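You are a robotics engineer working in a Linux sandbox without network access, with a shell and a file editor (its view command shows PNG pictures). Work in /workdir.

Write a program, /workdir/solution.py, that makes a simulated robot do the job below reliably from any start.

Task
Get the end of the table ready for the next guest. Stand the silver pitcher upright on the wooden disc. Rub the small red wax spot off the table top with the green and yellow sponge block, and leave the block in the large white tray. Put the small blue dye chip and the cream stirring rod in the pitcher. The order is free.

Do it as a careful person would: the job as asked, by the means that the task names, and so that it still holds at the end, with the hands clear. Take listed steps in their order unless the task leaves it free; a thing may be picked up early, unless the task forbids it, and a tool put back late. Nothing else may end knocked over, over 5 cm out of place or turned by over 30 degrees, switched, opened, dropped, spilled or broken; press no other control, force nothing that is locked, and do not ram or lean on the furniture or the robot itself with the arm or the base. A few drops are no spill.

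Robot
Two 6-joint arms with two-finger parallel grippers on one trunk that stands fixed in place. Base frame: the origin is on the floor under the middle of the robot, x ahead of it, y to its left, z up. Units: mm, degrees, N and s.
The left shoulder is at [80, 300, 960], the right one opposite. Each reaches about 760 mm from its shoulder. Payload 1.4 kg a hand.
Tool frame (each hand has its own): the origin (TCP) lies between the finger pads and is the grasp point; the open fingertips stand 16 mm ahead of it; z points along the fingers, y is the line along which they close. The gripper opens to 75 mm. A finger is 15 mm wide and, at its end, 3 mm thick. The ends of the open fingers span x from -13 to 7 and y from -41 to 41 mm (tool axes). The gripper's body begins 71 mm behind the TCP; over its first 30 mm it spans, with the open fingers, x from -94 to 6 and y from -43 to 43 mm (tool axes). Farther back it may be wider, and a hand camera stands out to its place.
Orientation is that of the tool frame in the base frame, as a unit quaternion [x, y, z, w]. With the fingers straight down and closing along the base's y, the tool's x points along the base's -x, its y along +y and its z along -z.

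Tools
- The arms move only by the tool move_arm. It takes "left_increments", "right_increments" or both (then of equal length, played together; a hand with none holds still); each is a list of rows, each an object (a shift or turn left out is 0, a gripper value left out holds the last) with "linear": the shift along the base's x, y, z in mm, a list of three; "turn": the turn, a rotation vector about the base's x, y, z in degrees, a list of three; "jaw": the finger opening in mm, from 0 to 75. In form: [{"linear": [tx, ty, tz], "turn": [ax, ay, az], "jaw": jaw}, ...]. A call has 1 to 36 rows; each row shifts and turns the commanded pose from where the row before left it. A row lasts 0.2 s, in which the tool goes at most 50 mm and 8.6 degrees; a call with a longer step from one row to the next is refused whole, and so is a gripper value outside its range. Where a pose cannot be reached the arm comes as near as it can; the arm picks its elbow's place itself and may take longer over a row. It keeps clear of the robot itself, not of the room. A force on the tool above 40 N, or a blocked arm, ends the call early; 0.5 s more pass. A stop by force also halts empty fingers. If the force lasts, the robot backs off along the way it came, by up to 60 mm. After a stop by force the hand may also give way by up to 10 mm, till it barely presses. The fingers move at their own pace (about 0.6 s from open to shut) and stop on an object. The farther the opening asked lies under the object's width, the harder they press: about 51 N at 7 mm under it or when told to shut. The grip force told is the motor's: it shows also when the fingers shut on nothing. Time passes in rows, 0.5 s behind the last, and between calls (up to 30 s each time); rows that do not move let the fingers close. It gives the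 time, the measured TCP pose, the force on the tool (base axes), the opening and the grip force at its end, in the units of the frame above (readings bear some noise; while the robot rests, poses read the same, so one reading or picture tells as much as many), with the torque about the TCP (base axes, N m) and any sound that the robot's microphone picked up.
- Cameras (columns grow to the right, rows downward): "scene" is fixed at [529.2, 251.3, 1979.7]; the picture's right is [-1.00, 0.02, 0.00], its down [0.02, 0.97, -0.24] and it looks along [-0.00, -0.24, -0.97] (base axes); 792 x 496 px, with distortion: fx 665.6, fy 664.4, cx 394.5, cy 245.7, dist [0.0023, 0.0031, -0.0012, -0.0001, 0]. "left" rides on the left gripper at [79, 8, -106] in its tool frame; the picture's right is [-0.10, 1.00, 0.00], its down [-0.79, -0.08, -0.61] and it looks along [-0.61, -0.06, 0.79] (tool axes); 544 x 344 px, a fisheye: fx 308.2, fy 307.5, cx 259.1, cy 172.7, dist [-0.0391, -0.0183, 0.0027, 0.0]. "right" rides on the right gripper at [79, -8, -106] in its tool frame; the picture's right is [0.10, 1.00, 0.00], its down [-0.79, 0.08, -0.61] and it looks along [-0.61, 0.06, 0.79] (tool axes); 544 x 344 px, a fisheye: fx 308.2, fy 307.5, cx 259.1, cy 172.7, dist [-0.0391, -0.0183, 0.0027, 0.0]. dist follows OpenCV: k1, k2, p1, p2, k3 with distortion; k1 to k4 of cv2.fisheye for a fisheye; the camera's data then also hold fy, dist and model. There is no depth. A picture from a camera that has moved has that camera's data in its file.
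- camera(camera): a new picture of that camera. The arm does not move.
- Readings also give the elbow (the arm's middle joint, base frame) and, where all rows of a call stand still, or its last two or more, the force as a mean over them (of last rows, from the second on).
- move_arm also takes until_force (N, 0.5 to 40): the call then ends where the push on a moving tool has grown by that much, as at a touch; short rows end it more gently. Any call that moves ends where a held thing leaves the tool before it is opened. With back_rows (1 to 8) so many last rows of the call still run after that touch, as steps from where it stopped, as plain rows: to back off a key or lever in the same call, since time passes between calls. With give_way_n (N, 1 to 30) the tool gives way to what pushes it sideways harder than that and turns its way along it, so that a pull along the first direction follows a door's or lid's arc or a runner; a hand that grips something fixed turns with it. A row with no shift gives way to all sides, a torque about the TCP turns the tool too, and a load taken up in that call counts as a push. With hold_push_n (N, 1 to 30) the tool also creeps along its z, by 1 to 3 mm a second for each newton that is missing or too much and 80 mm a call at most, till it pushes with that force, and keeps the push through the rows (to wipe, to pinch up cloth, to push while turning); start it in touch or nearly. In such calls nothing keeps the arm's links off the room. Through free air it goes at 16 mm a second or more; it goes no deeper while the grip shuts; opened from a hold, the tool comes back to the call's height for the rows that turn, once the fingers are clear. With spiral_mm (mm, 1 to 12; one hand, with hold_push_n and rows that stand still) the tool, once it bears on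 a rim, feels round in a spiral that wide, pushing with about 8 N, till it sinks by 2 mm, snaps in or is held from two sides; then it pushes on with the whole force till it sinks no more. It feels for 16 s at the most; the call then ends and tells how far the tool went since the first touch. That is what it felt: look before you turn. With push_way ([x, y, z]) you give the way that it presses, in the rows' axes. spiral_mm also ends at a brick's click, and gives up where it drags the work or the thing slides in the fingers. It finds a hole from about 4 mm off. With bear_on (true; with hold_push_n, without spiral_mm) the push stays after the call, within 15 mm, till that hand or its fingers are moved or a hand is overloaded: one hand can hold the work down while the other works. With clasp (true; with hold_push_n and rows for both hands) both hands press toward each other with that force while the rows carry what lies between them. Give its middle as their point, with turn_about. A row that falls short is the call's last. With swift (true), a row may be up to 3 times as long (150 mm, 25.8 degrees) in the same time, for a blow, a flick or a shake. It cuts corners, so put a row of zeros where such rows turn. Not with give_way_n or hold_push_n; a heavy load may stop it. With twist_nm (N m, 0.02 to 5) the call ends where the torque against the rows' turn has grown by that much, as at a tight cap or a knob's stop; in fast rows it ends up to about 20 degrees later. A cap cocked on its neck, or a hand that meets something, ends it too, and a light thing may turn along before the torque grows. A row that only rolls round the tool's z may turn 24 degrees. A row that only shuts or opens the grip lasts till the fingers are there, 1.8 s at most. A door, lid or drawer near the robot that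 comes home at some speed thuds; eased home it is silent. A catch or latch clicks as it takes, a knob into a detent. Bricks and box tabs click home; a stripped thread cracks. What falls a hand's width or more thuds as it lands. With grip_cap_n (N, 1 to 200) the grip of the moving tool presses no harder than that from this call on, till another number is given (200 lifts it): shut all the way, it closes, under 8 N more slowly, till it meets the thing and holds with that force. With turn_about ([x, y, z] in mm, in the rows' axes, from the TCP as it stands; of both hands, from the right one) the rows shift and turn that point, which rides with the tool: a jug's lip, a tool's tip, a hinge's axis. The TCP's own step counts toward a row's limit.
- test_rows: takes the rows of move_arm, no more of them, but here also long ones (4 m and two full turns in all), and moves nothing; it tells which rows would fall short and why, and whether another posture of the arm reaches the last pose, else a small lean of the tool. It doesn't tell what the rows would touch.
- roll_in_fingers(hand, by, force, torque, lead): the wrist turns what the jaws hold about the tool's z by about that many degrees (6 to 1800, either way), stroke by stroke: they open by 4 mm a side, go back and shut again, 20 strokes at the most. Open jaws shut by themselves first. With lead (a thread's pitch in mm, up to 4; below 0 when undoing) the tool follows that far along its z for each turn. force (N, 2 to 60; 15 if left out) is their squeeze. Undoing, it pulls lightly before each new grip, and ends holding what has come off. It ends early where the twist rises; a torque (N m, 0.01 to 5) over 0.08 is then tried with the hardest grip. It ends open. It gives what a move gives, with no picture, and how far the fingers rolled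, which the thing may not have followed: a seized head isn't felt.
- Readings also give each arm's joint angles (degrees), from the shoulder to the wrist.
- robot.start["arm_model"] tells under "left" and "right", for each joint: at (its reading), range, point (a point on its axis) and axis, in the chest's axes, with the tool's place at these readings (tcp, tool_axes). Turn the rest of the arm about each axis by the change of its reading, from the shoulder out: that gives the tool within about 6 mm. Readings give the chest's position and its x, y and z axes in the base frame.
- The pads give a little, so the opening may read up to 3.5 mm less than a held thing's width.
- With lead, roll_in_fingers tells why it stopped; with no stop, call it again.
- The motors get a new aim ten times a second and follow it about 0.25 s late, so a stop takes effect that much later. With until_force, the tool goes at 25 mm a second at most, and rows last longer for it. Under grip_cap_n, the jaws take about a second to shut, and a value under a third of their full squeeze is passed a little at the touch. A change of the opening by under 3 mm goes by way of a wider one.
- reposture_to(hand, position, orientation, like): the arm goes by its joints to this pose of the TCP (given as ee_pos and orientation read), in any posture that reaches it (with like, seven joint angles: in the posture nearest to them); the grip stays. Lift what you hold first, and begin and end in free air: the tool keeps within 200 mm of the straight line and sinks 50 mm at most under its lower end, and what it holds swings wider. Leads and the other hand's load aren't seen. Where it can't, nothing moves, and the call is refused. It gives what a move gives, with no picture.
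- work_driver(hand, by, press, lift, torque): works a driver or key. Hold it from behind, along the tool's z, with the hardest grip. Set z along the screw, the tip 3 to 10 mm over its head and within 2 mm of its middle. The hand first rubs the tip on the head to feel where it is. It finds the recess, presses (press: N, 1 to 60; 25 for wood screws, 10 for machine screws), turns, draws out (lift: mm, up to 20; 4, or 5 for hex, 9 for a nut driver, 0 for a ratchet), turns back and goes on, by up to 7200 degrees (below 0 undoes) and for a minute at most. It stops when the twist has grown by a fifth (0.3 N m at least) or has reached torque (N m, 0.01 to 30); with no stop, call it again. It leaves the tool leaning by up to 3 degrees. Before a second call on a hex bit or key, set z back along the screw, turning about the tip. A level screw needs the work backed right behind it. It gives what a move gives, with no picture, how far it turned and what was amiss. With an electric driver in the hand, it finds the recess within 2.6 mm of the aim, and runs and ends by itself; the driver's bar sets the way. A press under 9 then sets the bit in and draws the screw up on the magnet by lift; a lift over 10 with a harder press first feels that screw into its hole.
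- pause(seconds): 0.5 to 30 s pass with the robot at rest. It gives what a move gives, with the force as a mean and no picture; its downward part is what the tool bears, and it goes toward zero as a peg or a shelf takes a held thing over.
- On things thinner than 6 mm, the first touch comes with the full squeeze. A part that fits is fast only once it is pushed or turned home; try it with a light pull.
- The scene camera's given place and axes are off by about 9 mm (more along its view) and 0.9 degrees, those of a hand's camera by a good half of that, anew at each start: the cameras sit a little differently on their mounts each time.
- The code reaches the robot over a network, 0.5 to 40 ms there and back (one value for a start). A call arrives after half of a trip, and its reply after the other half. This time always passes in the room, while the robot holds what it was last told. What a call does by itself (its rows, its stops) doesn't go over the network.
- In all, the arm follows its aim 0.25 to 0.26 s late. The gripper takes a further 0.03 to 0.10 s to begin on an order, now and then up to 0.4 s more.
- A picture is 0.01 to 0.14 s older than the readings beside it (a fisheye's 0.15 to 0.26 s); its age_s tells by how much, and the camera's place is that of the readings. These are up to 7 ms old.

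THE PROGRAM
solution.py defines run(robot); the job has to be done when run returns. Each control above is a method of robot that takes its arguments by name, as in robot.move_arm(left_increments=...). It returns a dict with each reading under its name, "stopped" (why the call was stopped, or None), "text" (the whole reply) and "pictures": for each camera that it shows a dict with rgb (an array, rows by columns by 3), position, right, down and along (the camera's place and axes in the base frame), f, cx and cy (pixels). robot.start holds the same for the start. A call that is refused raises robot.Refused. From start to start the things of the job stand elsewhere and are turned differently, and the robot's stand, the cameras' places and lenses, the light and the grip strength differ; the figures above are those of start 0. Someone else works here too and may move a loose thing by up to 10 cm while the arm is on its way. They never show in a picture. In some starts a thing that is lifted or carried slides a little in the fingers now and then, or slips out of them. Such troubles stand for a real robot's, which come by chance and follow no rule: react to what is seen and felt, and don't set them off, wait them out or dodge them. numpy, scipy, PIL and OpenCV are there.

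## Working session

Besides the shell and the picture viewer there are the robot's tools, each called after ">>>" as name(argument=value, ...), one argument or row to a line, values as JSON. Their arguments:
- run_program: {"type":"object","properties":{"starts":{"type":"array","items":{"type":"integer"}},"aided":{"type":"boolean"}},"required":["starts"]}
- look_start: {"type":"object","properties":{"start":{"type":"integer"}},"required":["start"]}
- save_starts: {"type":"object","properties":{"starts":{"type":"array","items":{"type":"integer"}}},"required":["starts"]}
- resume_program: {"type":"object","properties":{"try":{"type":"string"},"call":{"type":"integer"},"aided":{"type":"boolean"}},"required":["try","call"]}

Start 0 reads:
clock: 0.0
left_ee_pos: [308.3, 301.4, 885.2]
left_orientation: [0.002, 1.0, 0.003, 0.006]
left_force: [0.2, 0.6, 0.7]
left_wrist_torque: [0.02, 0.02, 0.01]
left_opening: 75.0
left_finger_force: 0.1
left_joint angles: [0.0, 7.9, 0.0, 118.2, 53.3, 90.3, -0.3]
left_elbow: [116.3, 299.3, 1222.1]
right_ee_pos: [306.6, -302.6, 884.3]
right_orientation: [0.0, 1.0, -0.004, 0.003]
right_force: [-0.1, -1.3, -0.5]
right_wrist_torque: [-0.05, 0.02, 0.0]
right_opening: 75.1
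right_finger_force: 0.1
right_joint angles: [-0.2, 7.9, 0.0, 118.3, 53.5, 90.5, -0.3]
right_elbow: [117.0, -300.8, 1220.1]
chest position: [-0.0, -0.2, 960.0]
chest axes: [[1.0, 0.0, 0.0], [0.0, 1.0, 0.0], [0.0, 0.0, 1.0]]
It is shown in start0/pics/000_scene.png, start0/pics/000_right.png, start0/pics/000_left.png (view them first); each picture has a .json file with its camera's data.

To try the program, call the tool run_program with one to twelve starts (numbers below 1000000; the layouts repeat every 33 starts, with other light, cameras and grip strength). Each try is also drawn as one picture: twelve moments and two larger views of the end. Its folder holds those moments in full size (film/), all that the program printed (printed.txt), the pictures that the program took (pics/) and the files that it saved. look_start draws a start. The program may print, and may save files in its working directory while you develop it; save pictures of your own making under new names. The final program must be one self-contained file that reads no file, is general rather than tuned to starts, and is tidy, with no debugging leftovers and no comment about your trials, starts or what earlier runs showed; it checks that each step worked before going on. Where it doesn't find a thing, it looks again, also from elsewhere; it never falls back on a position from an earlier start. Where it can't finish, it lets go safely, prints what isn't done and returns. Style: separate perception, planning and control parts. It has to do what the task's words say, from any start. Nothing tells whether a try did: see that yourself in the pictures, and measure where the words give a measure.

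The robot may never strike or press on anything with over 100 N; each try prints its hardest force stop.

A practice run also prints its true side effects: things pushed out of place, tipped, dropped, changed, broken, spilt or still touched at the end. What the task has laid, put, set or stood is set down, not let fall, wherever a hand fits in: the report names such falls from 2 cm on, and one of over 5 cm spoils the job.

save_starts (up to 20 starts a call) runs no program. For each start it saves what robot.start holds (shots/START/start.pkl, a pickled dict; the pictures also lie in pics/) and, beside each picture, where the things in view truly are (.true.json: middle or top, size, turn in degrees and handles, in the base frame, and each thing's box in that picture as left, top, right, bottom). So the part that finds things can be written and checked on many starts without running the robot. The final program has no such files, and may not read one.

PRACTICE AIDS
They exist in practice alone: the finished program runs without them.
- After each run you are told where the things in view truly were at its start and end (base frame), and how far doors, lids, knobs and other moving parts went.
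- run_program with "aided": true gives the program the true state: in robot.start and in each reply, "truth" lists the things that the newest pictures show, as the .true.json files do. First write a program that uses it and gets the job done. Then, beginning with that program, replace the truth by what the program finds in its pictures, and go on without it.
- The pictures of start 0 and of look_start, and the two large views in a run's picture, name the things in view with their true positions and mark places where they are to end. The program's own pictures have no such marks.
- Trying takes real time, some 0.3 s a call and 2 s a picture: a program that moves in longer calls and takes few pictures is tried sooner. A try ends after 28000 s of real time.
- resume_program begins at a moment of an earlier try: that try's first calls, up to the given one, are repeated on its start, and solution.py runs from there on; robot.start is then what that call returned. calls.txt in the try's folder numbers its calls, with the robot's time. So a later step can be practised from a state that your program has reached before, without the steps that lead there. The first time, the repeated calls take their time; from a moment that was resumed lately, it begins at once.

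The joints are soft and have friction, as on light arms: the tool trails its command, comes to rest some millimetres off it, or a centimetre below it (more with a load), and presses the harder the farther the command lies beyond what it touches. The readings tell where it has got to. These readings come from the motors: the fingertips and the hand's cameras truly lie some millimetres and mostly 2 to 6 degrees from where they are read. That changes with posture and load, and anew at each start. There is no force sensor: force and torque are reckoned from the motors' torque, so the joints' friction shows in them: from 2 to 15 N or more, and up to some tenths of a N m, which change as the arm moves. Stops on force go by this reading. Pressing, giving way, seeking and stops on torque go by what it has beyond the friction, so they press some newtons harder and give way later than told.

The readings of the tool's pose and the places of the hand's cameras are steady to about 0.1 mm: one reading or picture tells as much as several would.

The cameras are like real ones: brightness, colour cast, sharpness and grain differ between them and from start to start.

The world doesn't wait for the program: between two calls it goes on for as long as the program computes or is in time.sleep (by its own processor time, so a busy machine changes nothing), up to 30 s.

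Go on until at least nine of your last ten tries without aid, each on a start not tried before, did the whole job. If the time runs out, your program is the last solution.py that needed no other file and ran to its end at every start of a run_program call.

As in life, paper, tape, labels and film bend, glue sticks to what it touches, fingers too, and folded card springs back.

```bash
cd /workdir; ls -laR . | head -50; cat start0/pics/*.json; nproc; python3 -V; pip list 2>/dev/null
```

```text
.:
total 16
drwxr-xr-x  4 agent agent 4096 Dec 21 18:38 .
drwxr-xr-x 22 root  root  4096 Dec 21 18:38 ..
drwxr-xr-x  2 agent agent 4096 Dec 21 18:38 pics
drwxr-xr-x  3 agent agent 4096 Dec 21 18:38 start0

./pics:
total 8
drwxr-xr-x 2 agent agent 4096 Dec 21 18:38 .
drwxr-xr-x 4 agent agent 4096 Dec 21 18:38 ..

./start0:
total 12
drwxr-xr-x 3 agent agent 4096 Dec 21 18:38 .
drwxr-xr-x 4 agent agent 4096 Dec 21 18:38 ..
drwxr-xr-x 2 agent agent 4096 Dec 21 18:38 pics

./start0/pics:
total 932
drwxr-xr-x 2 agent agent   4096 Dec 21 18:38 .
drwxr-xr-x 3 agent agent   4096 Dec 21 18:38 ..
-rw-r--r-- 1 agent agent    269 Jan  1  1970 000_left.json
-rw-r--r-- 1 agent agent 242321 Jan  1  1970 000_left.png
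-rw-r--r-- 1 agent agent    270 Jan  1  1970 000_right.json
-rw-r--r-- 1 agent agent 231610 Jan  1  1970 000_right.png
-rw-r--r-- 1 agent agent    271 Jan  1  1970 000_scene.json
-rw-r--r-- 1 agent agent 453576 Jan  1  1970 000_scene.png
{"position": [227.5, 309.3, 990.9], "right": [0.1002, 0.9949, 0.0058], "down": [0.7795, -0.0822, 0.621], "along": [0.6183, -0.0578, -0.7838], "f": 308.2, "cx": 259.1, "cy": 172.7, "fy": 307.5, "dist": [-0.0391, -0.0183, 0.0027, 0.0], "model": "fisheye", "age_s": 0.215}{"position": [226.6, -309.2, 989.8], "right": [-0.0989, 0.9951, -0.0091], "down": [0.7837, 0.0835, 0.6155], "along": [0.6133, 0.0538, -0.788], "f": 308.2, "cx": 259.1, "cy": 172.7, "fy": 307.5, "dist": [-0.0391, -0.0183, 0.0027, 0.0], "model": "fisheye", "age_s": 0.201}{"position": [529.2, 251.3, 1979.7], "right": [-0.9999, 0.0165, 0.0], "down": [0.016, 0.9699, -0.2429], "along": [-0.004, -0.2429, -0.97], "f": 665.6, "cx": 394.5, "cy": 245.7, "fy": 664.4, "dist": [0.0023, 0.0031, -0.0012, -0.0001, 0], "model": "radial", "age_s": 0.045}2
Python 3.13.15
```

View /workdir/start0/pics/000_scene.png

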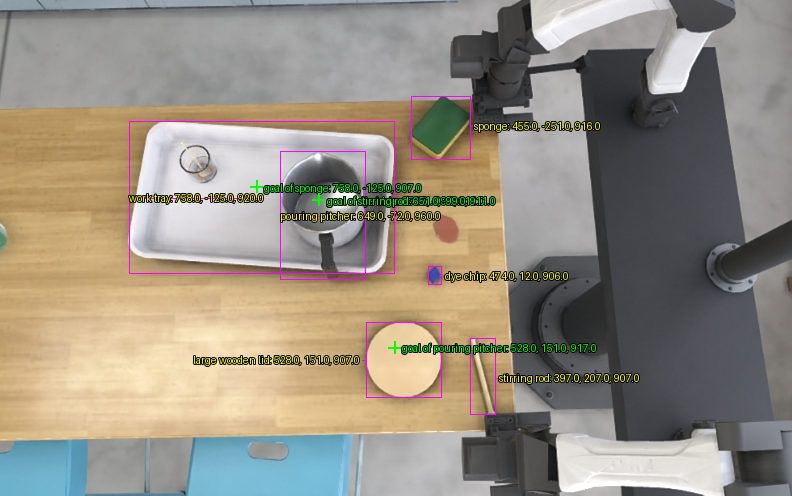

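View /workdir/start0/pics/000_right.png

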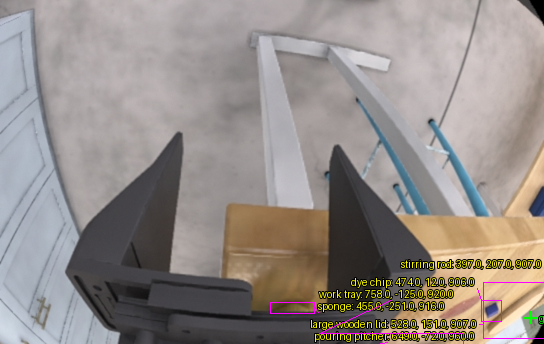

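View /workdir/start0/pics/000_left.png

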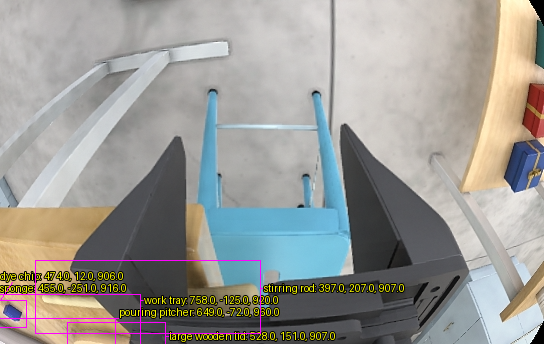

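>>> save_starts(
  starts=[0,1,2,3,4,5,6,7,8,9,10,11,12,13,14,15,16,17,18,19],
)

```text
shots/0: start.pkl, pics/000_scene.true.json, pics/000_right.true.json, pics/000_left.true.json
shots/1: start.pkl, pics/000_scene.true.json, pics/000_right.true.json, pics/000_left.true.json
shots/2: start.pkl, pics/000_scene.true.json, pics/000_right.true.json, pics/000_left.true.json
shots/3: start.pkl, pics/000_scene.true.json, pics/000_right.true.json, pics/000_left.true.json
shots/4: start.pkl, pics/000_scene.true.json, pics/000_right.true.json, pics/000_left.true.json
shots/5: start.pkl, pics/000_scene.true.json, pics/000_right.true.json, pics/000_left.true.json
shots/6: start.pkl, pics/000_scene.true.json, pics/000_right.true.json, pics/000_left.true.json
shots/7: start.pkl, pics/000_scene.true.json, pics/000_right.true.json, pics/000_left.true.json
shots/8: start.pkl, pics/000_scene.true.json, pics/000_right.true.json, pics/000_left.true.json
shots/9: start.pkl, pics/000_scene.true.json, pics/000_right.true.json, pics/000_left.true.json
shots/10: start.pkl, pics/000_scene.true.json, pics/000_right.true.json, pics/000_left.true.json
shots/11: start.pkl, pics/000_scene.true.json, pics/000_right.true.json, pics/000_left.true.json
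shots/12: start.pkl, pics/000_scene.true.json, pics/000_right.true.json, pics/000_left.true.json
shots/13: start.pkl, pics/000_scene.true.json, pics/000_right.true.json, pics/000_left.true.json
shots/14: start.pkl, pics/000_scene.true.json, pics/000_right.true.json, pics/000_left.true.json
shots/15: start.pkl, pics/000_scene.true.json, pics/000_right.true.json, pics/000_left.true.json
shots/16: start.pkl, pics/000_scene.true.json, pics/000_right.true.json, pics/000_left.true.json
shots/17: start.pkl, pics/000_scene.true.json, pics/000_right.true.json, pics/000_left.true.json
shots/18: start.pkl, pics/000_scene.true.json, pics/000_right.true.json, pics/000_left.true.json
shots/19: start.pkl, pics/000_scene.true.json, pics/000_right.true.json, pics/000_left.true.json
```

```bash
cd /workdir; ls -R shots/0; cat shots/0/pics/000_scene.true.json; python3 -c "
import pickle,pprint,numpy as np
d=pickle.load(open('shots/0/start.pkl','rb'))
for k,v in d.items():
    if k=='pictures':
        for c,p in v.items():
            print(c,{a:(b if a!='rgb' else b.shape) for a,b in p.items()})
    else: print(k, v)
"; python3 -c "import numpy,scipy,cv2,PIL; print(numpy.__version__,scipy.__version__,cv2.__version__,PIL.__version__)"; free -g
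```

```text
shots/0:
pics
start.pkl

shots/0/pics:
000_left.json
000_left.png
000_left.true.json
000_right.json
000_right.png
000_right.true.json
000_scene.json
000_scene.png
000_scene.true.json
{"time_s": 0.0, "things": [{"name": "pouring pitcher", "centre": [649.0, -72.0, 960.0], "size": [182.0, 124.0, 112.0], "yaw": 95.0, "tilt": 0, "foot_top_z": [904.0, 1016.0], "handles": [[642.0, 13.0, 966.0]], "box": [280, 151, 365, 279]}, {"name": "large wooden lid", "centre": [528.0, 151.0, 907.0], "size": [120.0, 120.0, 14.0], "yaw": 177.0, "tilt": 0, "foot_top_z": [900.0, 914.0], "box": [366, 322, 441, 397]}, {"name": "sponge", "centre": [455.0, -251.0, 916.0], "corners": [[403.0, -267.0, 903.0], [450.0, -305.0, 903.0], [507.0, -235.0, 929.0], [460.0, -197.0, 903.0]], "top_z": 932.0, "box": [411, 96, 470, 159]}, {"name": "work tray", "centre": [758.0, -125.0, 920.0], "size": [235.0, 420.0, 40.0], "yaw": 85.0, "tilt": 0, "foot_top_z": [900.0, 940.0], "box": [129, 121, 394, 273]}, {"name": "dye chip", "centre": [474.0, 12.0, 906.0], "size": [32.0, 22.0, 13.0], "yaw": 81.0, "tilt": 0, "foot_top_z": [900.0, 913.0], "box": [428, 266, 441, 284]}, {"name": "stirring rod", "centre": [397.0, 207.0, 907.0], "size": [16.0, 16.0, 180.0], "yaw": 180.0, "tilt": 88, "foot_top_z": [895.0, 919.0], "box": [470, 338, 495, 414]}]}stopped None
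text clock: 0.0
left_ee_pos: [308.3, 301.4, 885.2]
left_orientation: [0.002, 1.0, 0.003, 0.006]
left_force: [0.2, 0.6, 0.7]
left_wrist_torque: [0.02, 0.02, 0.01]
left_opening: 75.0
left_finger_force: 0.1
left_joint angles: [0.0, 7.9, 0.0, 118.2, 53.3, 90.3, -0.3]
left_elbow: [116.3, 299.3, 1222.1]
right_ee_pos: [306.6, -302.6, 884.3]
right_orientation: [0.0, 1.0, -0.004, 0.003]
right_force: [-0.1, -1.3, -0.5]
right_wrist_torque: [-0.05, 0.02, 0.0]
right_opening: 75.1
right_finger_force: 0.1
right_joint angles: [-0.2, 7.9, 0.0, 118.3, 53.5, 90.5, -0.3]
right_elbow: [117.0, -300.8, 1220.1]
chest position: [-0.0, -0.2, 960.0]
chest axes: [[1.0, 0.0, 0.0], [0.0, 1.0, 0.0], [0.0, 0.0, 1.0]]
clock 0.0
left_ee_pos [308.3, 301.4, 885.2]
left_orientation [0.002, 1.0, 0.003, 0.006]
left_force [0.2, 0.6, 0.7]
left_wrist_torque [0.02, 0.02, 0.01]
left_opening 75.0
left_finger_force 0.1
left_joint angles [0.0, 7.9, 0.0, 118.2, 53.3, 90.3, -0.3]
left_elbow [116.3, 299.3, 1222.1]
right_ee_pos [306.6, -302.6, 884.3]
right_orientation [0.0, 1.0, -0.004, 0.003]
right_force [-0.1, -1.3, -0.5]
right_wrist_torque [-0.05, 0.02, 0.0]
right_opening 75.1
right_finger_force 0.1
right_joint angles [-0.2, 7.9, 0.0, 118.3, 53.5, 90.5, -0.3]
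right_elbow [117.0, -300.8, 1220.1]
chest position [-0.0, -0.2, 960.0]
chest axes [[1.0, 0.0, 0.0], [0.0, 1.0, 0.0], [0.0, 0.0, 1.0]]
scene {'position': array([ 529.2,  251.3, 1979.7]), 'right': array([-0.9999,  0.0165,  0.    ]), 'down': array([ 0.016 ,  0.9699, -0.2429]), 'along': array([-0.004 , -0.2429, -0.97  ]), 'f': 665.6, 'cx': 394.5, 'cy': 245.7, 'fy': 664.4, 'dist': array([ 0.0023,  0.0031, -0.0012, -0.0001,  0.    ]), 'model': 'radial', 'age_s': 0.045, 'rgb': (496, 792, 3)}
right {'position': array([ 226.6, -309.2,  989.8]), 'right': array([-0.0989,  0.9951, -0.0091]), 'down': array([0.7837, 0.0835, 0.6155]), 'along': array([ 0.6133,  0.0538, -0.788 ]), 'f': 308.2, 'cx': 259.1, 'cy': 172.7, 'fy': 307.5, 'dist': array([-0.0391, -0.0183,  0.0027,  0.    ]), 'model': 'fisheye', 'age_s': 0.201, 'rgb': (344, 544, 3)}
left {'position': array([227.5, 309.3, 990.9]), 'right': array([0.1002, 0.9949, 0.0058]), 'down': array([ 0.7795, -0.0822,  0.621 ]), 'along': array([ 0.6183, -0.0578, -0.7838]), 'f': 308.2, 'cx': 259.1, 'cy': 172.7, 'fy': 307.5, 'dist': array([-0.0391, -0.0183,  0.0027,  0.    ]), 'model': 'fisheye', 'age_s': 0.215, 'rgb': (344, 544, 3)}
arm_model {'left': {'at': [-0.04, 7.86, 0.0, 118.17, 53.32, 90.3, -0.28], 'range': [[-148.0, 173.0], [-88.0, 118.0], [0.0, 0.0], [2.0, 175.0], [-88.0, 88.0], [2.0, 178.0], [-118.0, 118.0]], 'point': [[60.0, 300.0, -40.9], [80.0, 300.0, 0.0], [80.0, 300.0, 0.0], [116.1, 300.0, 261.5], [349.5, 300.2, 166.0], [389.9, 300.2, 92.4], [350.8, 300.4, 56.7]], 'axis': [[0.0, 0.0, -1.0], [-0.0007, 1.0, 0.0], [0.0, 0.0, 0.0], [-0.0007, 1.0, 0.0], [-0.0007, 1.0, 0.0], [0.9999, 0.0007, 0.0115], [-0.0115, -0.0052, 0.9999]], 'slides': [False, False, False, False, False, False, False], 'tcp': [308.3, 301.3, -74.8], 'tool_axes': [[-0.9999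, 0.0041, -0.0115], [0.0041, 1.0, 0.0052], [0.0115, 0.0052, -0.9999]]}, 'right': {'at': [-0.25, 7.91, 0.0, 118.32, 53.47, 90.47, -0.28], 'range': [[-148.0, 173.0], [-88.0, 118.0], [0.0, 0.0], [2.0, 175.0], [-88.0, 88.0], [2.0, 178.0], [-118.0, 118.0]], 'point': [[60.0, -300.0, -40.9], [80.0, -300.1, 0.0], [80.0, -300.1, 0.0], [116.3, -300.2, 261.5], [349.4, -301.2, 165.1], [389.3, -301.4, 91.3], [350.0, -301.5, 55.8]], 'axis': [[0.0, 0.0, 1.0], [0.0043, 1.0, 0.0], [0.0, 0.0, 0.0], [0.0043, 1.0, 0.0], [0.0043, 1.0, 0.0], [-1.0, 0.0043, -0.0051], [0.0051, -0.0082, -1.0]], 'slides': [False, False, False, False, False, False, False], 'tcp': [306.6, -302.6, -75.5], 'tool_axes': [[-1.0, -0.0005, -0.0051], [-0.0005, 1.0, -0.0082], [0.0051, -0.0082, -1.0]]}}
2.3.5 1.16.1 4.12.0 12.3.0
               total        used        free      shared  buff/cache   available
Mem:               3           0           3           0           0           3
Swap:              0           0           0
```

>>> save_starts(
  starts=[20,21,22,23,24,25,26,27,28,29,30,31,32,33,34,35,36,37,38,39],
)

```text
shots/20: start.pkl, pics/000_scene.true.json, pics/000_right.true.json, pics/000_left.true.json
shots/21: start.pkl, pics/000_scene.true.json, pics/000_right.true.json, pics/000_left.true.json
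shots/22: start.pkl, pics/000_scene.true.json, pics/000_right.true.json, pics/000_left.true.json
shots/23: start.pkl, pics/000_scene.true.json, pics/000_right.true.json, pics/000_left.true.json
shots/24: start.pkl, pics/000_scene.true.json, pics/000_right.true.json, pics/000_left.true.json
shots/25: start.pkl, pics/000_scene.true.json, pics/000_right.true.json, pics/000_left.true.json
shots/26: start.pkl, pics/000_scene.true.json, pics/000_right.true.json, pics/000_left.true.json
shots/27: start.pkl, pics/000_scene.true.json, pics/000_right.true.json, pics/000_left.true.json
shots/28: start.pkl, pics/000_scene.true.json, pics/000_right.true.json, pics/000_left.true.json
shots/29: start.pkl, pics/000_scene.true.json, pics/000_right.true.json, pics/000_left.true.json
shots/30: start.pkl, pics/000_scene.true.json, pics/000_right.true.json, pics/000_left.true.json
shots/31: start.pkl, pics/000_scene.true.json, pics/000_right.true.json, pics/000_left.true.json
shots/32: start.pkl, pics/000_scene.true.json, pics/000_right.true.json, pics/000_left.true.json
shots/33: start.pkl, pics/000_scene.true.json, pics/000_right.true.json, pics/000_left.true.json
shots/34: start.pkl, pics/000_scene.true.json, pics/000_right.true.json, pics/000_left.true.json
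shots/35: start.pkl, pics/000_scene.true.json, pics/000_right.true.json, pics/000_left.true.json
shots/36: start.pkl, pics/000_scene.true.json, pics/000_right.true.json, pics/000_left.true.json
shots/37: start.pkl, pics/000_scene.true.json, pics/000_right.true.json, pics/000_left.true.json
shots/38: start.pkl, pics/000_scene.true.json, pics/000_right.true.json, pics/000_left.true.json
shots/39: start.pkl, pics/000_scene.true.json, pics/000_right.true.json, pics/000_left.true.json
```

```bash
cd /workdir; mkdir -p dev view; cat > dev/mont.py <<'E'
import pickle,numpy as np,cv2,json,sys
for g in range(0,36,6):
    ims=[]
    for s in range(g,g+6):
        d=pickle.load(open(f'shots/{s}/start.pkl','rb'))
        im=d['pictures']['scene']['rgb'][:,:,::-1].copy()
        cv2.putText(im,str(s),(5,25),0,1,(0,0,255),2)
        ims.append(im)
    cv2.imwrite(f'view/m{g}.png',np.vstack([np.hstack(ims[i:i+2]) for i in (0,2,4)]))
for s in range(40):
    t=json.load(open(f'shots/{s}/pics/000_scene.true.json'))
    d=pickle.load(open(f'shots/{s}/start.pkl','rb'))
    print(s,d['pictures']['scene']['position'],d['left_ee_pos'],d['right_ee_pos'],d['chest position'])
    print('   ',' | '.join(f"{x['name'].split()[-1]} {[int(v) for v in x['centre']]} {x.get('yaw')} {x.get('handles','')}" for x in t['things']))
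E
python3 dev/mont.py
```

```text
0 [ 529.2  251.3 1979.7] [308.3, 301.4, 885.2] [306.6, -302.6, 884.3] [-0.0, -0.2, 960.0]
    pitcher [649, -72, 960] 95.0 [[642.0, 13.0, 966.0]] | lid [528, 151, 907] 177.0  | sponge [455, -251, 916] None  | tray [758, -125, 920] 85.0  | chip [474, 12, 906] 81.0  | rod [397, 207, 907] 180.0 
1 [ 508.4 -279.1 2031.7] [306.0, 298.2, 885.1] [305.2, -301.9, 884.2] [0.0, 0.1, 959.8]
    pitcher [635, -186, 960] 125.0 [[587.0, -117.0, 966.0]] | lid [690, 205, 907] 150.0  | sponge [439, -189, 916] None  | tray [756, -178, 920] 115.0  | chip [461, 113, 906] -1.0  | rod [397, 207, 907] 180.0 
2 [ 518.2  329.2 1969.4] [378.2, 408.8, 895.7] [380.7, -409.2, 890.3] [0.0, 0.1, 960.0]
    pitcher [808, -212, 960] -83.0 [[818.0, -296.0, 966.0]] | lid [623, 102, 907] -34.0  | sponge [392, -196, 916] None  | tray [697, -162, 920] -93.0  | chip [426, 253, 906] 127.0  | rod [347, 257, 907] 180.0  | jar [580, -105, 929] -93.0  | wick [580, -105, 968] -93.0 
3 [ 308.1  252.  1971.2] [380.2, 407.0, 886.4] [377.2, -407.6, 885.0] [-0.1, 0.1, 959.9]
    pitcher [607, -76, 960] 116.0 [[570.0, 0.0, 966.0]] | lid [639, 190, 907] 171.0  | sponge [400, -166, 916] None  | tray [728, -87, 920] 106.0  | chip [379, 101, 906] 110.0  | rod [347, 257, 907] 180.0 
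4 [ 524.6 -323.6 2018.1] [397.8, 299.5, 884.6] [292.6, -378.5, 884.4] [-0.2, 0.0, 960.1]
    pitcher [770, -347, 960] -43.0 [[832.0, -405.0, 966.0]] | lid [781, 19, 907] -128.0  | sponge [404, -230, 916] None  | tray [653, -380, 920] -53.0  | chip [671, 84, 906] -137.0  | rod [640, 149, 907] 135.0  | jar [527, -412, 929] -53.0  | wick [527, -412, 968] -53.0 
5 [ 657.8   76.8 2013. ] [378.5, 408.6, 887.3] [375.4, -406.3, 885.1] [0.0, 0.0, 960.0]
    pitcher [626, 2, 960] 95.0 [[618.0, 86.0, 966.0]] | lid [608, 196, 907] 81.0  | sponge [388, -228, 916] None  | tray [736, -50, 920] 85.0  | chip [387, 77, 906] -114.0  | rod [347, 257, 907] 180.0 
6 [ 628.9 -224.1 2039.2] [393.0, 299.9, 889.7] [293.5, -376.1, 884.2] [0.0, 0.1, 960.0]
    pitcher [645, -309, 960] 55.0 [[693.0, -239.0, 966.0]] | lid [752, -73, 907] -33.0  | sponge [325, -204, 916] None  | tray [695, -419, 920] 45.0  | chip [604, -64, 906] 160.0  | rod [640, 149, 907] 135.0 
7 [ 574.7 -345.3 1977.4] [306.1, 300.2, 884.6] [308.6, -300.8, 884.4] [0.0, -0.1, 960.1]
    pitcher [760, -267, 960] -175.0 [[676.0, -275.0, 966.0]] | lid [575, 207, 907] 103.0  | sponge [492, -266, 916] None  | tray [812, -157, 920] 175.0  | chip [600, 87, 906] 54.0  | rod [447, 207, 907] 180.0 
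8 [ 437.7  117.1 2089. ] [306.0, 302.5, 1033.5] [236.3, -462.8, 1034.6] [0.0, -0.0, 960.0]
    pitcher [697, -386, 960] 175.0 [[612.0, -378.0, 966.0]] | lid [470, 59, 907] -111.0  | sponge [479, -387, 916] None  | tray [768, -287, 920] 165.0  | chip [524, -152, 906] 135.0  | rod [347, 57, 907] 180.0 
9 [ 522.1 -220.8 2066.6] [305.3, 300.1, 1033.4] [236.8, -462.2, 1034.4] [0.2, -0.1, 960.1]
    pitcher [663, -217, 960] 98.0 [[652.0, -133.0, 966.0]] | lid [598, 99, 907] 19.0  | sponge [387, -307, 916] None  | tray [775, -264, 920] 88.0  | chip [404, 133, 906] 83.0  | rod [347, 157, 907] 180.0 
10 [ 718.5 -170.7 1981.4] [305.4, 300.7, 885.2] [306.4, -300.5, 884.7] [0.2, -0.1, 959.9]
    pitcher [666, -97, 960] 100.0 [[652.0, -14.0, 966.0]] | lid [649, 224, 907] -24.0  | sponge [488, -206, 916] None  | tray [780, -140, 920] 90.0  | chip [473, 63, 906] -118.0  | rod [447, 257, 907] 180.0 
11 [ 642.2 -222.2 2043.1] [306.6, 299.8, 1031.9] [242.4, -466.5, 1033.7] [0.0, -0.1, 960.0]
    pitcher [654, -127, 960] 105.0 [[631.0, -45.0, 966.0]] | lid [473, 139, 907] 69.0  | sponge [391, -250, 916] None  | tray [771, -159, 920] 95.0  | chip [407, -39, 906] -77.0  | rod [347, 157, 907] 180.0 
12 [ 550.5 -226.2 2059.2] [306.1, 301.9, 884.9] [305.9, -301.9, 884.3] [-0.0, 0.1, 960.0]
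    pitcher [703, -168, 960] 115.0 [[668.0, -91.0, 966.0]] | lid [578, 134, 907] -130.0  | sponge [489, -213, 916] None  | tray [824, -181, 920] 105.0  | chip [461, 139, 906] 99.0  | rod [397, 207, 907] 180.0 
13 [ 561.8  219.9 1971.2] [397.5, 297.5, 885.3] [292.6, -378.1, 884.5] [0.1, -0.1, 960.1]
    pitcher [609, -470, 960] 149.0 [[536.0, -427.0, 966.0]] | lid [711, -63, 907] -164.0  | sponge [371, -190, 916] None  | tray [716, -412, 920] 139.0  | chip [658, 74, 906] -88.0  | rod [640, 149, 907] 135.0 
14 [ 323.8 -307.6 2006.4] [306.0, 299.4, 1033.5] [238.5, -461.9, 1034.5] [0.0, -0.2, 960.0]
    pitcher [821, -316, 960] -83.0 [[831.0, -400.0, 966.0]] | lid [694, 36, 907] -74.0  | sponge [396, -417, 916] None  | tray [709, -268, 920] -93.0  | chip [447, 50, 906] 18.0  | rod [347, 57, 907] 180.0  | wick [592, -212, 968] -93.0  | jar [592, -212, 929] -93.0 
15 [ 471.8   11.6 2058.5] [306.0, 300.2, 1032.8] [237.1, -462.7, 1034.3] [0.0, 0.1, 959.9]
    pitcher [828, -248, 960] -66.0 [[862.0, -325.0, 966.0]] | lid [696, 64, 907] 31.0  | sponge [391, -237, 916] None  | tray [707, -233, 920] -76.0  | chip [470, 68, 906] 18.0  | rod [347, 157, 907] 180.0  | wick [579, -213, 968] -76.0  | jar [579, -213, 929] -76.0 
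16 [ 596.3 -215.1 2028.8] [306.8, 298.9, 1033.0] [237.7, -461.1, 1033.7] [0.0, -0.0, 960.0]
    pitcher [627, -497, 960] -127.0 [[576.0, -565.0, 966.0]] | lid [677, -111, 907] 41.0  | sponge [340, -194, 916] None  | tray [581, -385, 920] -137.0  | chip [637, 28, 906] 69.0  | rod [640, 149, 907] 135.0  | wick [536, -263, 968] -137.0  | jar [536, -263, 929] -137.0 
17 [ 108.6   44.7 1940.4] [378.9, 409.2, 885.5] [378.4, -408.6, 884.7] [-0.1, -0.2, 960.0]
    pitcher [791, 14, 960] 3.0 [[875.0, 19.0, 966.0]] | lid [582, 212, 907] 10.0  | sponge [371, -182, 916] None  | tray [735, -94, 920] -7.0  | chip [468, 173, 906] 31.0  | rod [347, 257, 907] 180.0  | jar [672, -207, 929] -7.0  | wick [672, -207, 968] -7.0 
18 [ 455.3 -212.9 2039.1] [397.4, 301.3, 884.8] [292.3, -377.1, 883.9] [-0.2, 0.1, 960.0]
    pitcher [740, -478, 960] -109.0 [[712.0, -558.0, 966.0]] | lid [795, -71, 907] 26.0  | sponge [356, -177, 916] None  | tray [661, -385, 920] -119.0  | chip [525, -14, 906] 3.0  | rod [640, 149, 907] 135.0  | jar [580, -283, 929] -119.0  | wick [580, -283, 968] -119.0 
19 [ 429.2    2.1 2021.3] [305.8, 298.2, 882.2] [306.3, -300.7, 884.6] [0.0, 0.0, 959.9]
    pitcher [666, -197, 960] 100.0 [[652.0, -114.0, 966.0]] | lid [687, 99, 907] 44.0  | sponge [478, -291, 916] None  | tray [780, -240, 920] 90.0  | chip [622, -17, 906] 86.0  | rod [447, 157, 907] 180.0 
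20 [ 633.5 -294.7 2008.1] [397.2, 302.9, 885.6] [292.5, -377.3, 884.5] [-0.1, 0.2, 960.2]
    pitcher [686, -474, 960] -135.0 [[626.0, -533.0, 966.0]] | lid [801, -87, 907] 133.0  | sponge [351, -222, 916] None  | tray [657, -356, 920] -145.0  | chip [598, -35, 906] -142.0  | rod [640, 149, 907] 135.0  | jar [630, -229, 929] -145.0  | wick [630, -228, 968] -145.0 
21 [ 755.8  381.3 1978. ] [305.8, 300.9, 885.2] [306.6, -298.3, 884.5] [-0.1, 0.0, 960.1]
    pitcher [698, -118, 960] 111.0 [[667.0, -40.0, 966.0]] | lid [669, 99, 907] 91.0  | sponge [501, -173, 916] None  | tray [818, -138, 920] 101.0  | chip [521, 114, 906] 73.0  | rod [447, 257, 907] 180.0 
22 [ 266.5  112.6 1970.3] [398.7, 303.0, 856.7] [309.7, -300.6, 886.9] [-0.0, 0.0, 960.1]
    pitcher [616, -197, 960] 100.0 [[602.0, -114.0, 966.0]] | lid [707, 3, 907] -118.0  | sponge [438, -291, 916] None  | tray [730, -240, 920] 90.0  | chip [527, 4, 906] -3.0  | rod [397, 157, 907] 180.0 
23 [ 169.8   54.5 2011.5] [305.7, 301.2, 1033.5] [236.7, -463.2, 1034.5] [0.0, -0.0, 960.0]
    pitcher [654, -148, 960] 79.0 [[670.0, -65.0, 966.0]] | lid [639, 133, 907] 54.0  | sponge [412, -267, 916] None  | tray [745, -229, 920] 69.0  | chip [465, 38, 906] 103.0  | rod [347, 157, 907] 180.0 
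24 [ 498.8 -226.7 2044.1] [307.1, 300.7, 1032.9] [237.1, -462.8, 1034.3] [0.0, 0.1, 960.1]
    pitcher [630, -510, 960] -123.0 [[583.0, -581.0, 966.0]] | lid [778, -38, 907] 3.0  | sponge [371, -228, 916] None  | tray [576, -401, 920] -133.0  | chip [600, -88, 906] -160.0  | rod [640, 149, 907] 135.0  | wick [523, -282, 968] -133.0  | jar [523, -282, 929] -133.0 
25 [ 328.7   55.  1996.2] [248.8, 313.5, 880.2] [306.5, -297.7, 886.2] [0.1, 0.0, 960.1]
    pitcher [641, -114, 960] 99.0 [[627.0, -30.0, 966.0]] | lid [711, 180, 907] 12.0  | sponge [445, -247, 923] None  | tray [754, -158, 920] 89.0  | chip [461, 190, 906] 59.0  | rod [397, 207, 907] 180.0 
26 [ 328.3 -123.  2049.8] [397.1, 299.3, 884.7] [306.9, -302.2, 884.9] [0.0, -0.0, 959.9]
    pitcher [668, -232, 960] 115.0 [[632.0, -155.0, 966.0]] | lid [593, 28, 907] -22.0  | sponge [458, -230, 916] None  | tray [789, -244, 920] 105.0  | chip [468, -35, 906] -116.0  | rod [397, 157, 907] 180.0 
27 [ 663.9 -336.3 1936.2] [306.5, 300.9, 885.0] [308.7, -299.9, 885.0] [-0.0, -0.1, 960.0]
    pitcher [666, -97, 960] 100.0 [[652.0, -14.0, 966.0]] | lid [667, 109, 907] -163.0  | sponge [488, -220, 916] None  | tray [780, -140, 920] 90.0  | chip [578, 246, 906] 176.0  | rod [447, 257, 907] 180.0 
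28 [ 844.4   76.4 1995.8] [307.5, 301.6, 1033.2] [238.1, -461.8, 1034.7] [-0.2, 0.0, 960.0]
    pitcher [799, -314, 960] -93.0 [[795.0, -398.0, 966.0]] | lid [662, 71, 907] 130.0  | sponge [378, -314, 916] None  | tray [697, -247, 920] -103.0  | chip [497, 123, 906] 50.0  | rod [347, 157, 907] 180.0 
29 [ 251.7  195.3 1985.6] [378.6, 407.4, 885.7] [377.4, -408.5, 885.3] [0.0, -0.0, 960.0]
    pitcher [604, -74, 960] 86.0 [[610.0, 11.0, 966.0]] | lid [600, 147, 907] -61.0  | sponge [401, -199, 916] None  | tray [704, -143, 920] 76.0  | chip [408, 18, 906] -86.0  | rod [347, 207, 907] 180.0 
30 [ 411.6 -260.3 2022.9] [397.7, 297.0, 885.1] [292.8, -378.7, 884.3] [0.2, 0.1, 960.0]
    pitcher [624, -304, 960] 50.0 [[678.0, -238.0, 966.0]] | lid [758, -65, 907] -49.0  | sponge [349, -235, 916] None  | tray [665, -418, 920] 40.0  | chip [580, -20, 906] -56.0  | rod [640, 149, 907] 135.0  | jar [705, -542, 929] 40.0  | wick [705, -542, 968] 40.0 
31 [ 846.2 -182.5 2049.3] [305.7, 302.2, 1033.4] [238.3, -461.0, 1034.0] [0.0, -0.2, 960.0]
    pitcher [815, -275, 960] -100.0 [[801.0, -358.0, 966.0]] | lid [628, 126, 907] 63.0  | sponge [400, -255, 916] None  | tray [722, -196, 920] -110.0  | chip [450, 90, 906] -47.0  | rod [347, 157, 907] 180.0 
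32 [ 301.5  -40.8 2011.4] [380.9, 407.4, 887.6] [379.6, -406.1, 885.2] [-0.1, -0.2, 959.8]
    pitcher [679, -35, 960] 102.0 [[661.0, 47.0, 966.0]] | lid [539, 204, 907] 172.0  | sponge [387, -206, 916] None  | tray [794, -74, 920] 92.0  | chip [404, 233, 906] -67.0  | rod [347, 257, 907] 180.0 
33 [ 387.   239.2 1966.7] [308.5, 300.7, 885.0] [306.7, -302.7, 884.6] [0.0, 0.0, 960.0]
    pitcher [649, -72, 960] 95.0 [[642.0, 13.0, 966.0]] | lid [528, 151, 907] 177.0  | sponge [455, -251, 916] None  | tray [758, -125, 920] 85.0  | chip [474, 12, 906] 81.0  | rod [397, 207, 907] 180.0 
34 [ 242.4   66.5 2003.2] [305.7, 300.0, 884.7] [305.4, -302.0, 884.4] [0.2, -0.1, 960.1]
    pitcher [635, -186, 960] 125.0 [[587.0, -117.0, 966.0]] | lid [690, 205, 907] 150.0  | sponge [439, -189, 916] None  | tray [756, -178, 920] 115.0  | chip [461, 113, 906] -1.0  | rod [397, 207, 907] 180.0 
35 [ 664.4  268.8 1971.3] [375.1, 407.5, 894.7] [379.7, -409.8, 886.2] [0.1, -0.0, 959.9]
    pitcher [808, -212, 960] -83.0 [[818.0, -296.0, 966.0]] | lid [623, 102, 907] -34.0  | sponge [392, -196, 916] None  | tray [697, -162, 920] -93.0  | chip [426, 253, 906] 127.0  | rod [347, 257, 907] 180.0  | jar [580, -105, 929] -93.0  | wick [580, -105, 968] -93.0 
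36 [ 389.6   43.2 2020.2] [378.8, 408.2, 886.1] [377.4, -407.4, 884.8] [0.1, -0.1, 960.0]
    pitcher [607, -76, 960] 116.0 [[570.0, 0.0, 966.0]] | lid [639, 190, 907] 171.0  | sponge [400, -166, 916] None  | tray [728, -87, 920] 106.0  | chip [379, 101, 906] 110.0  | rod [347, 257, 907] 180.0 
37 [ 353.2  108.7 1990.1] [397.9, 300.9, 885.0] [293.5, -378.0, 884.7] [-0.0, -0.1, 959.9]
    pitcher [770, -347, 960] -43.0 [[832.0, -405.0, 966.0]] | lid [781, 19, 907] -128.0  | sponge [404, -230, 916] None  | tray [653, -380, 920] -53.0  | chip [671, 84, 906] -137.0  | rod [640, 149, 907] 135.0  | jar [527, -412, 929] -53.0  | wick [527, -412, 968] -53.0 
38 [ 507.9  189.1 2006.4] [378.9, 408.5, 887.2] [375.2, -406.2, 885.1] [-0.1, -0.3, 960.1]
    pitcher [626, 2, 960] 95.0 [[618.0, 86.0, 966.0]] | lid [608, 196, 907] 81.0  | sponge [388, -228, 916] None  | tray [736, -50, 920] 85.0  | chip [387, 77, 906] -114.0  | rod [347, 257, 907] 180.0 
39 [ 795.4 -176.9 2017.2] [393.8, 297.8, 890.9] [293.3, -375.8, 884.1] [-0.1, 0.0, 960.0]
    pitcher [645, -309, 960] 55.0 [[693.0, -239.0, 966.0]] | lid [752, -73, 907] -33.0  | sponge [325, -204, 916] None  | tray [695, -419, 920] 45.0  | chip [604, -64, 906] 160.0  | rod [640, 149, 907] 135.0 
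```

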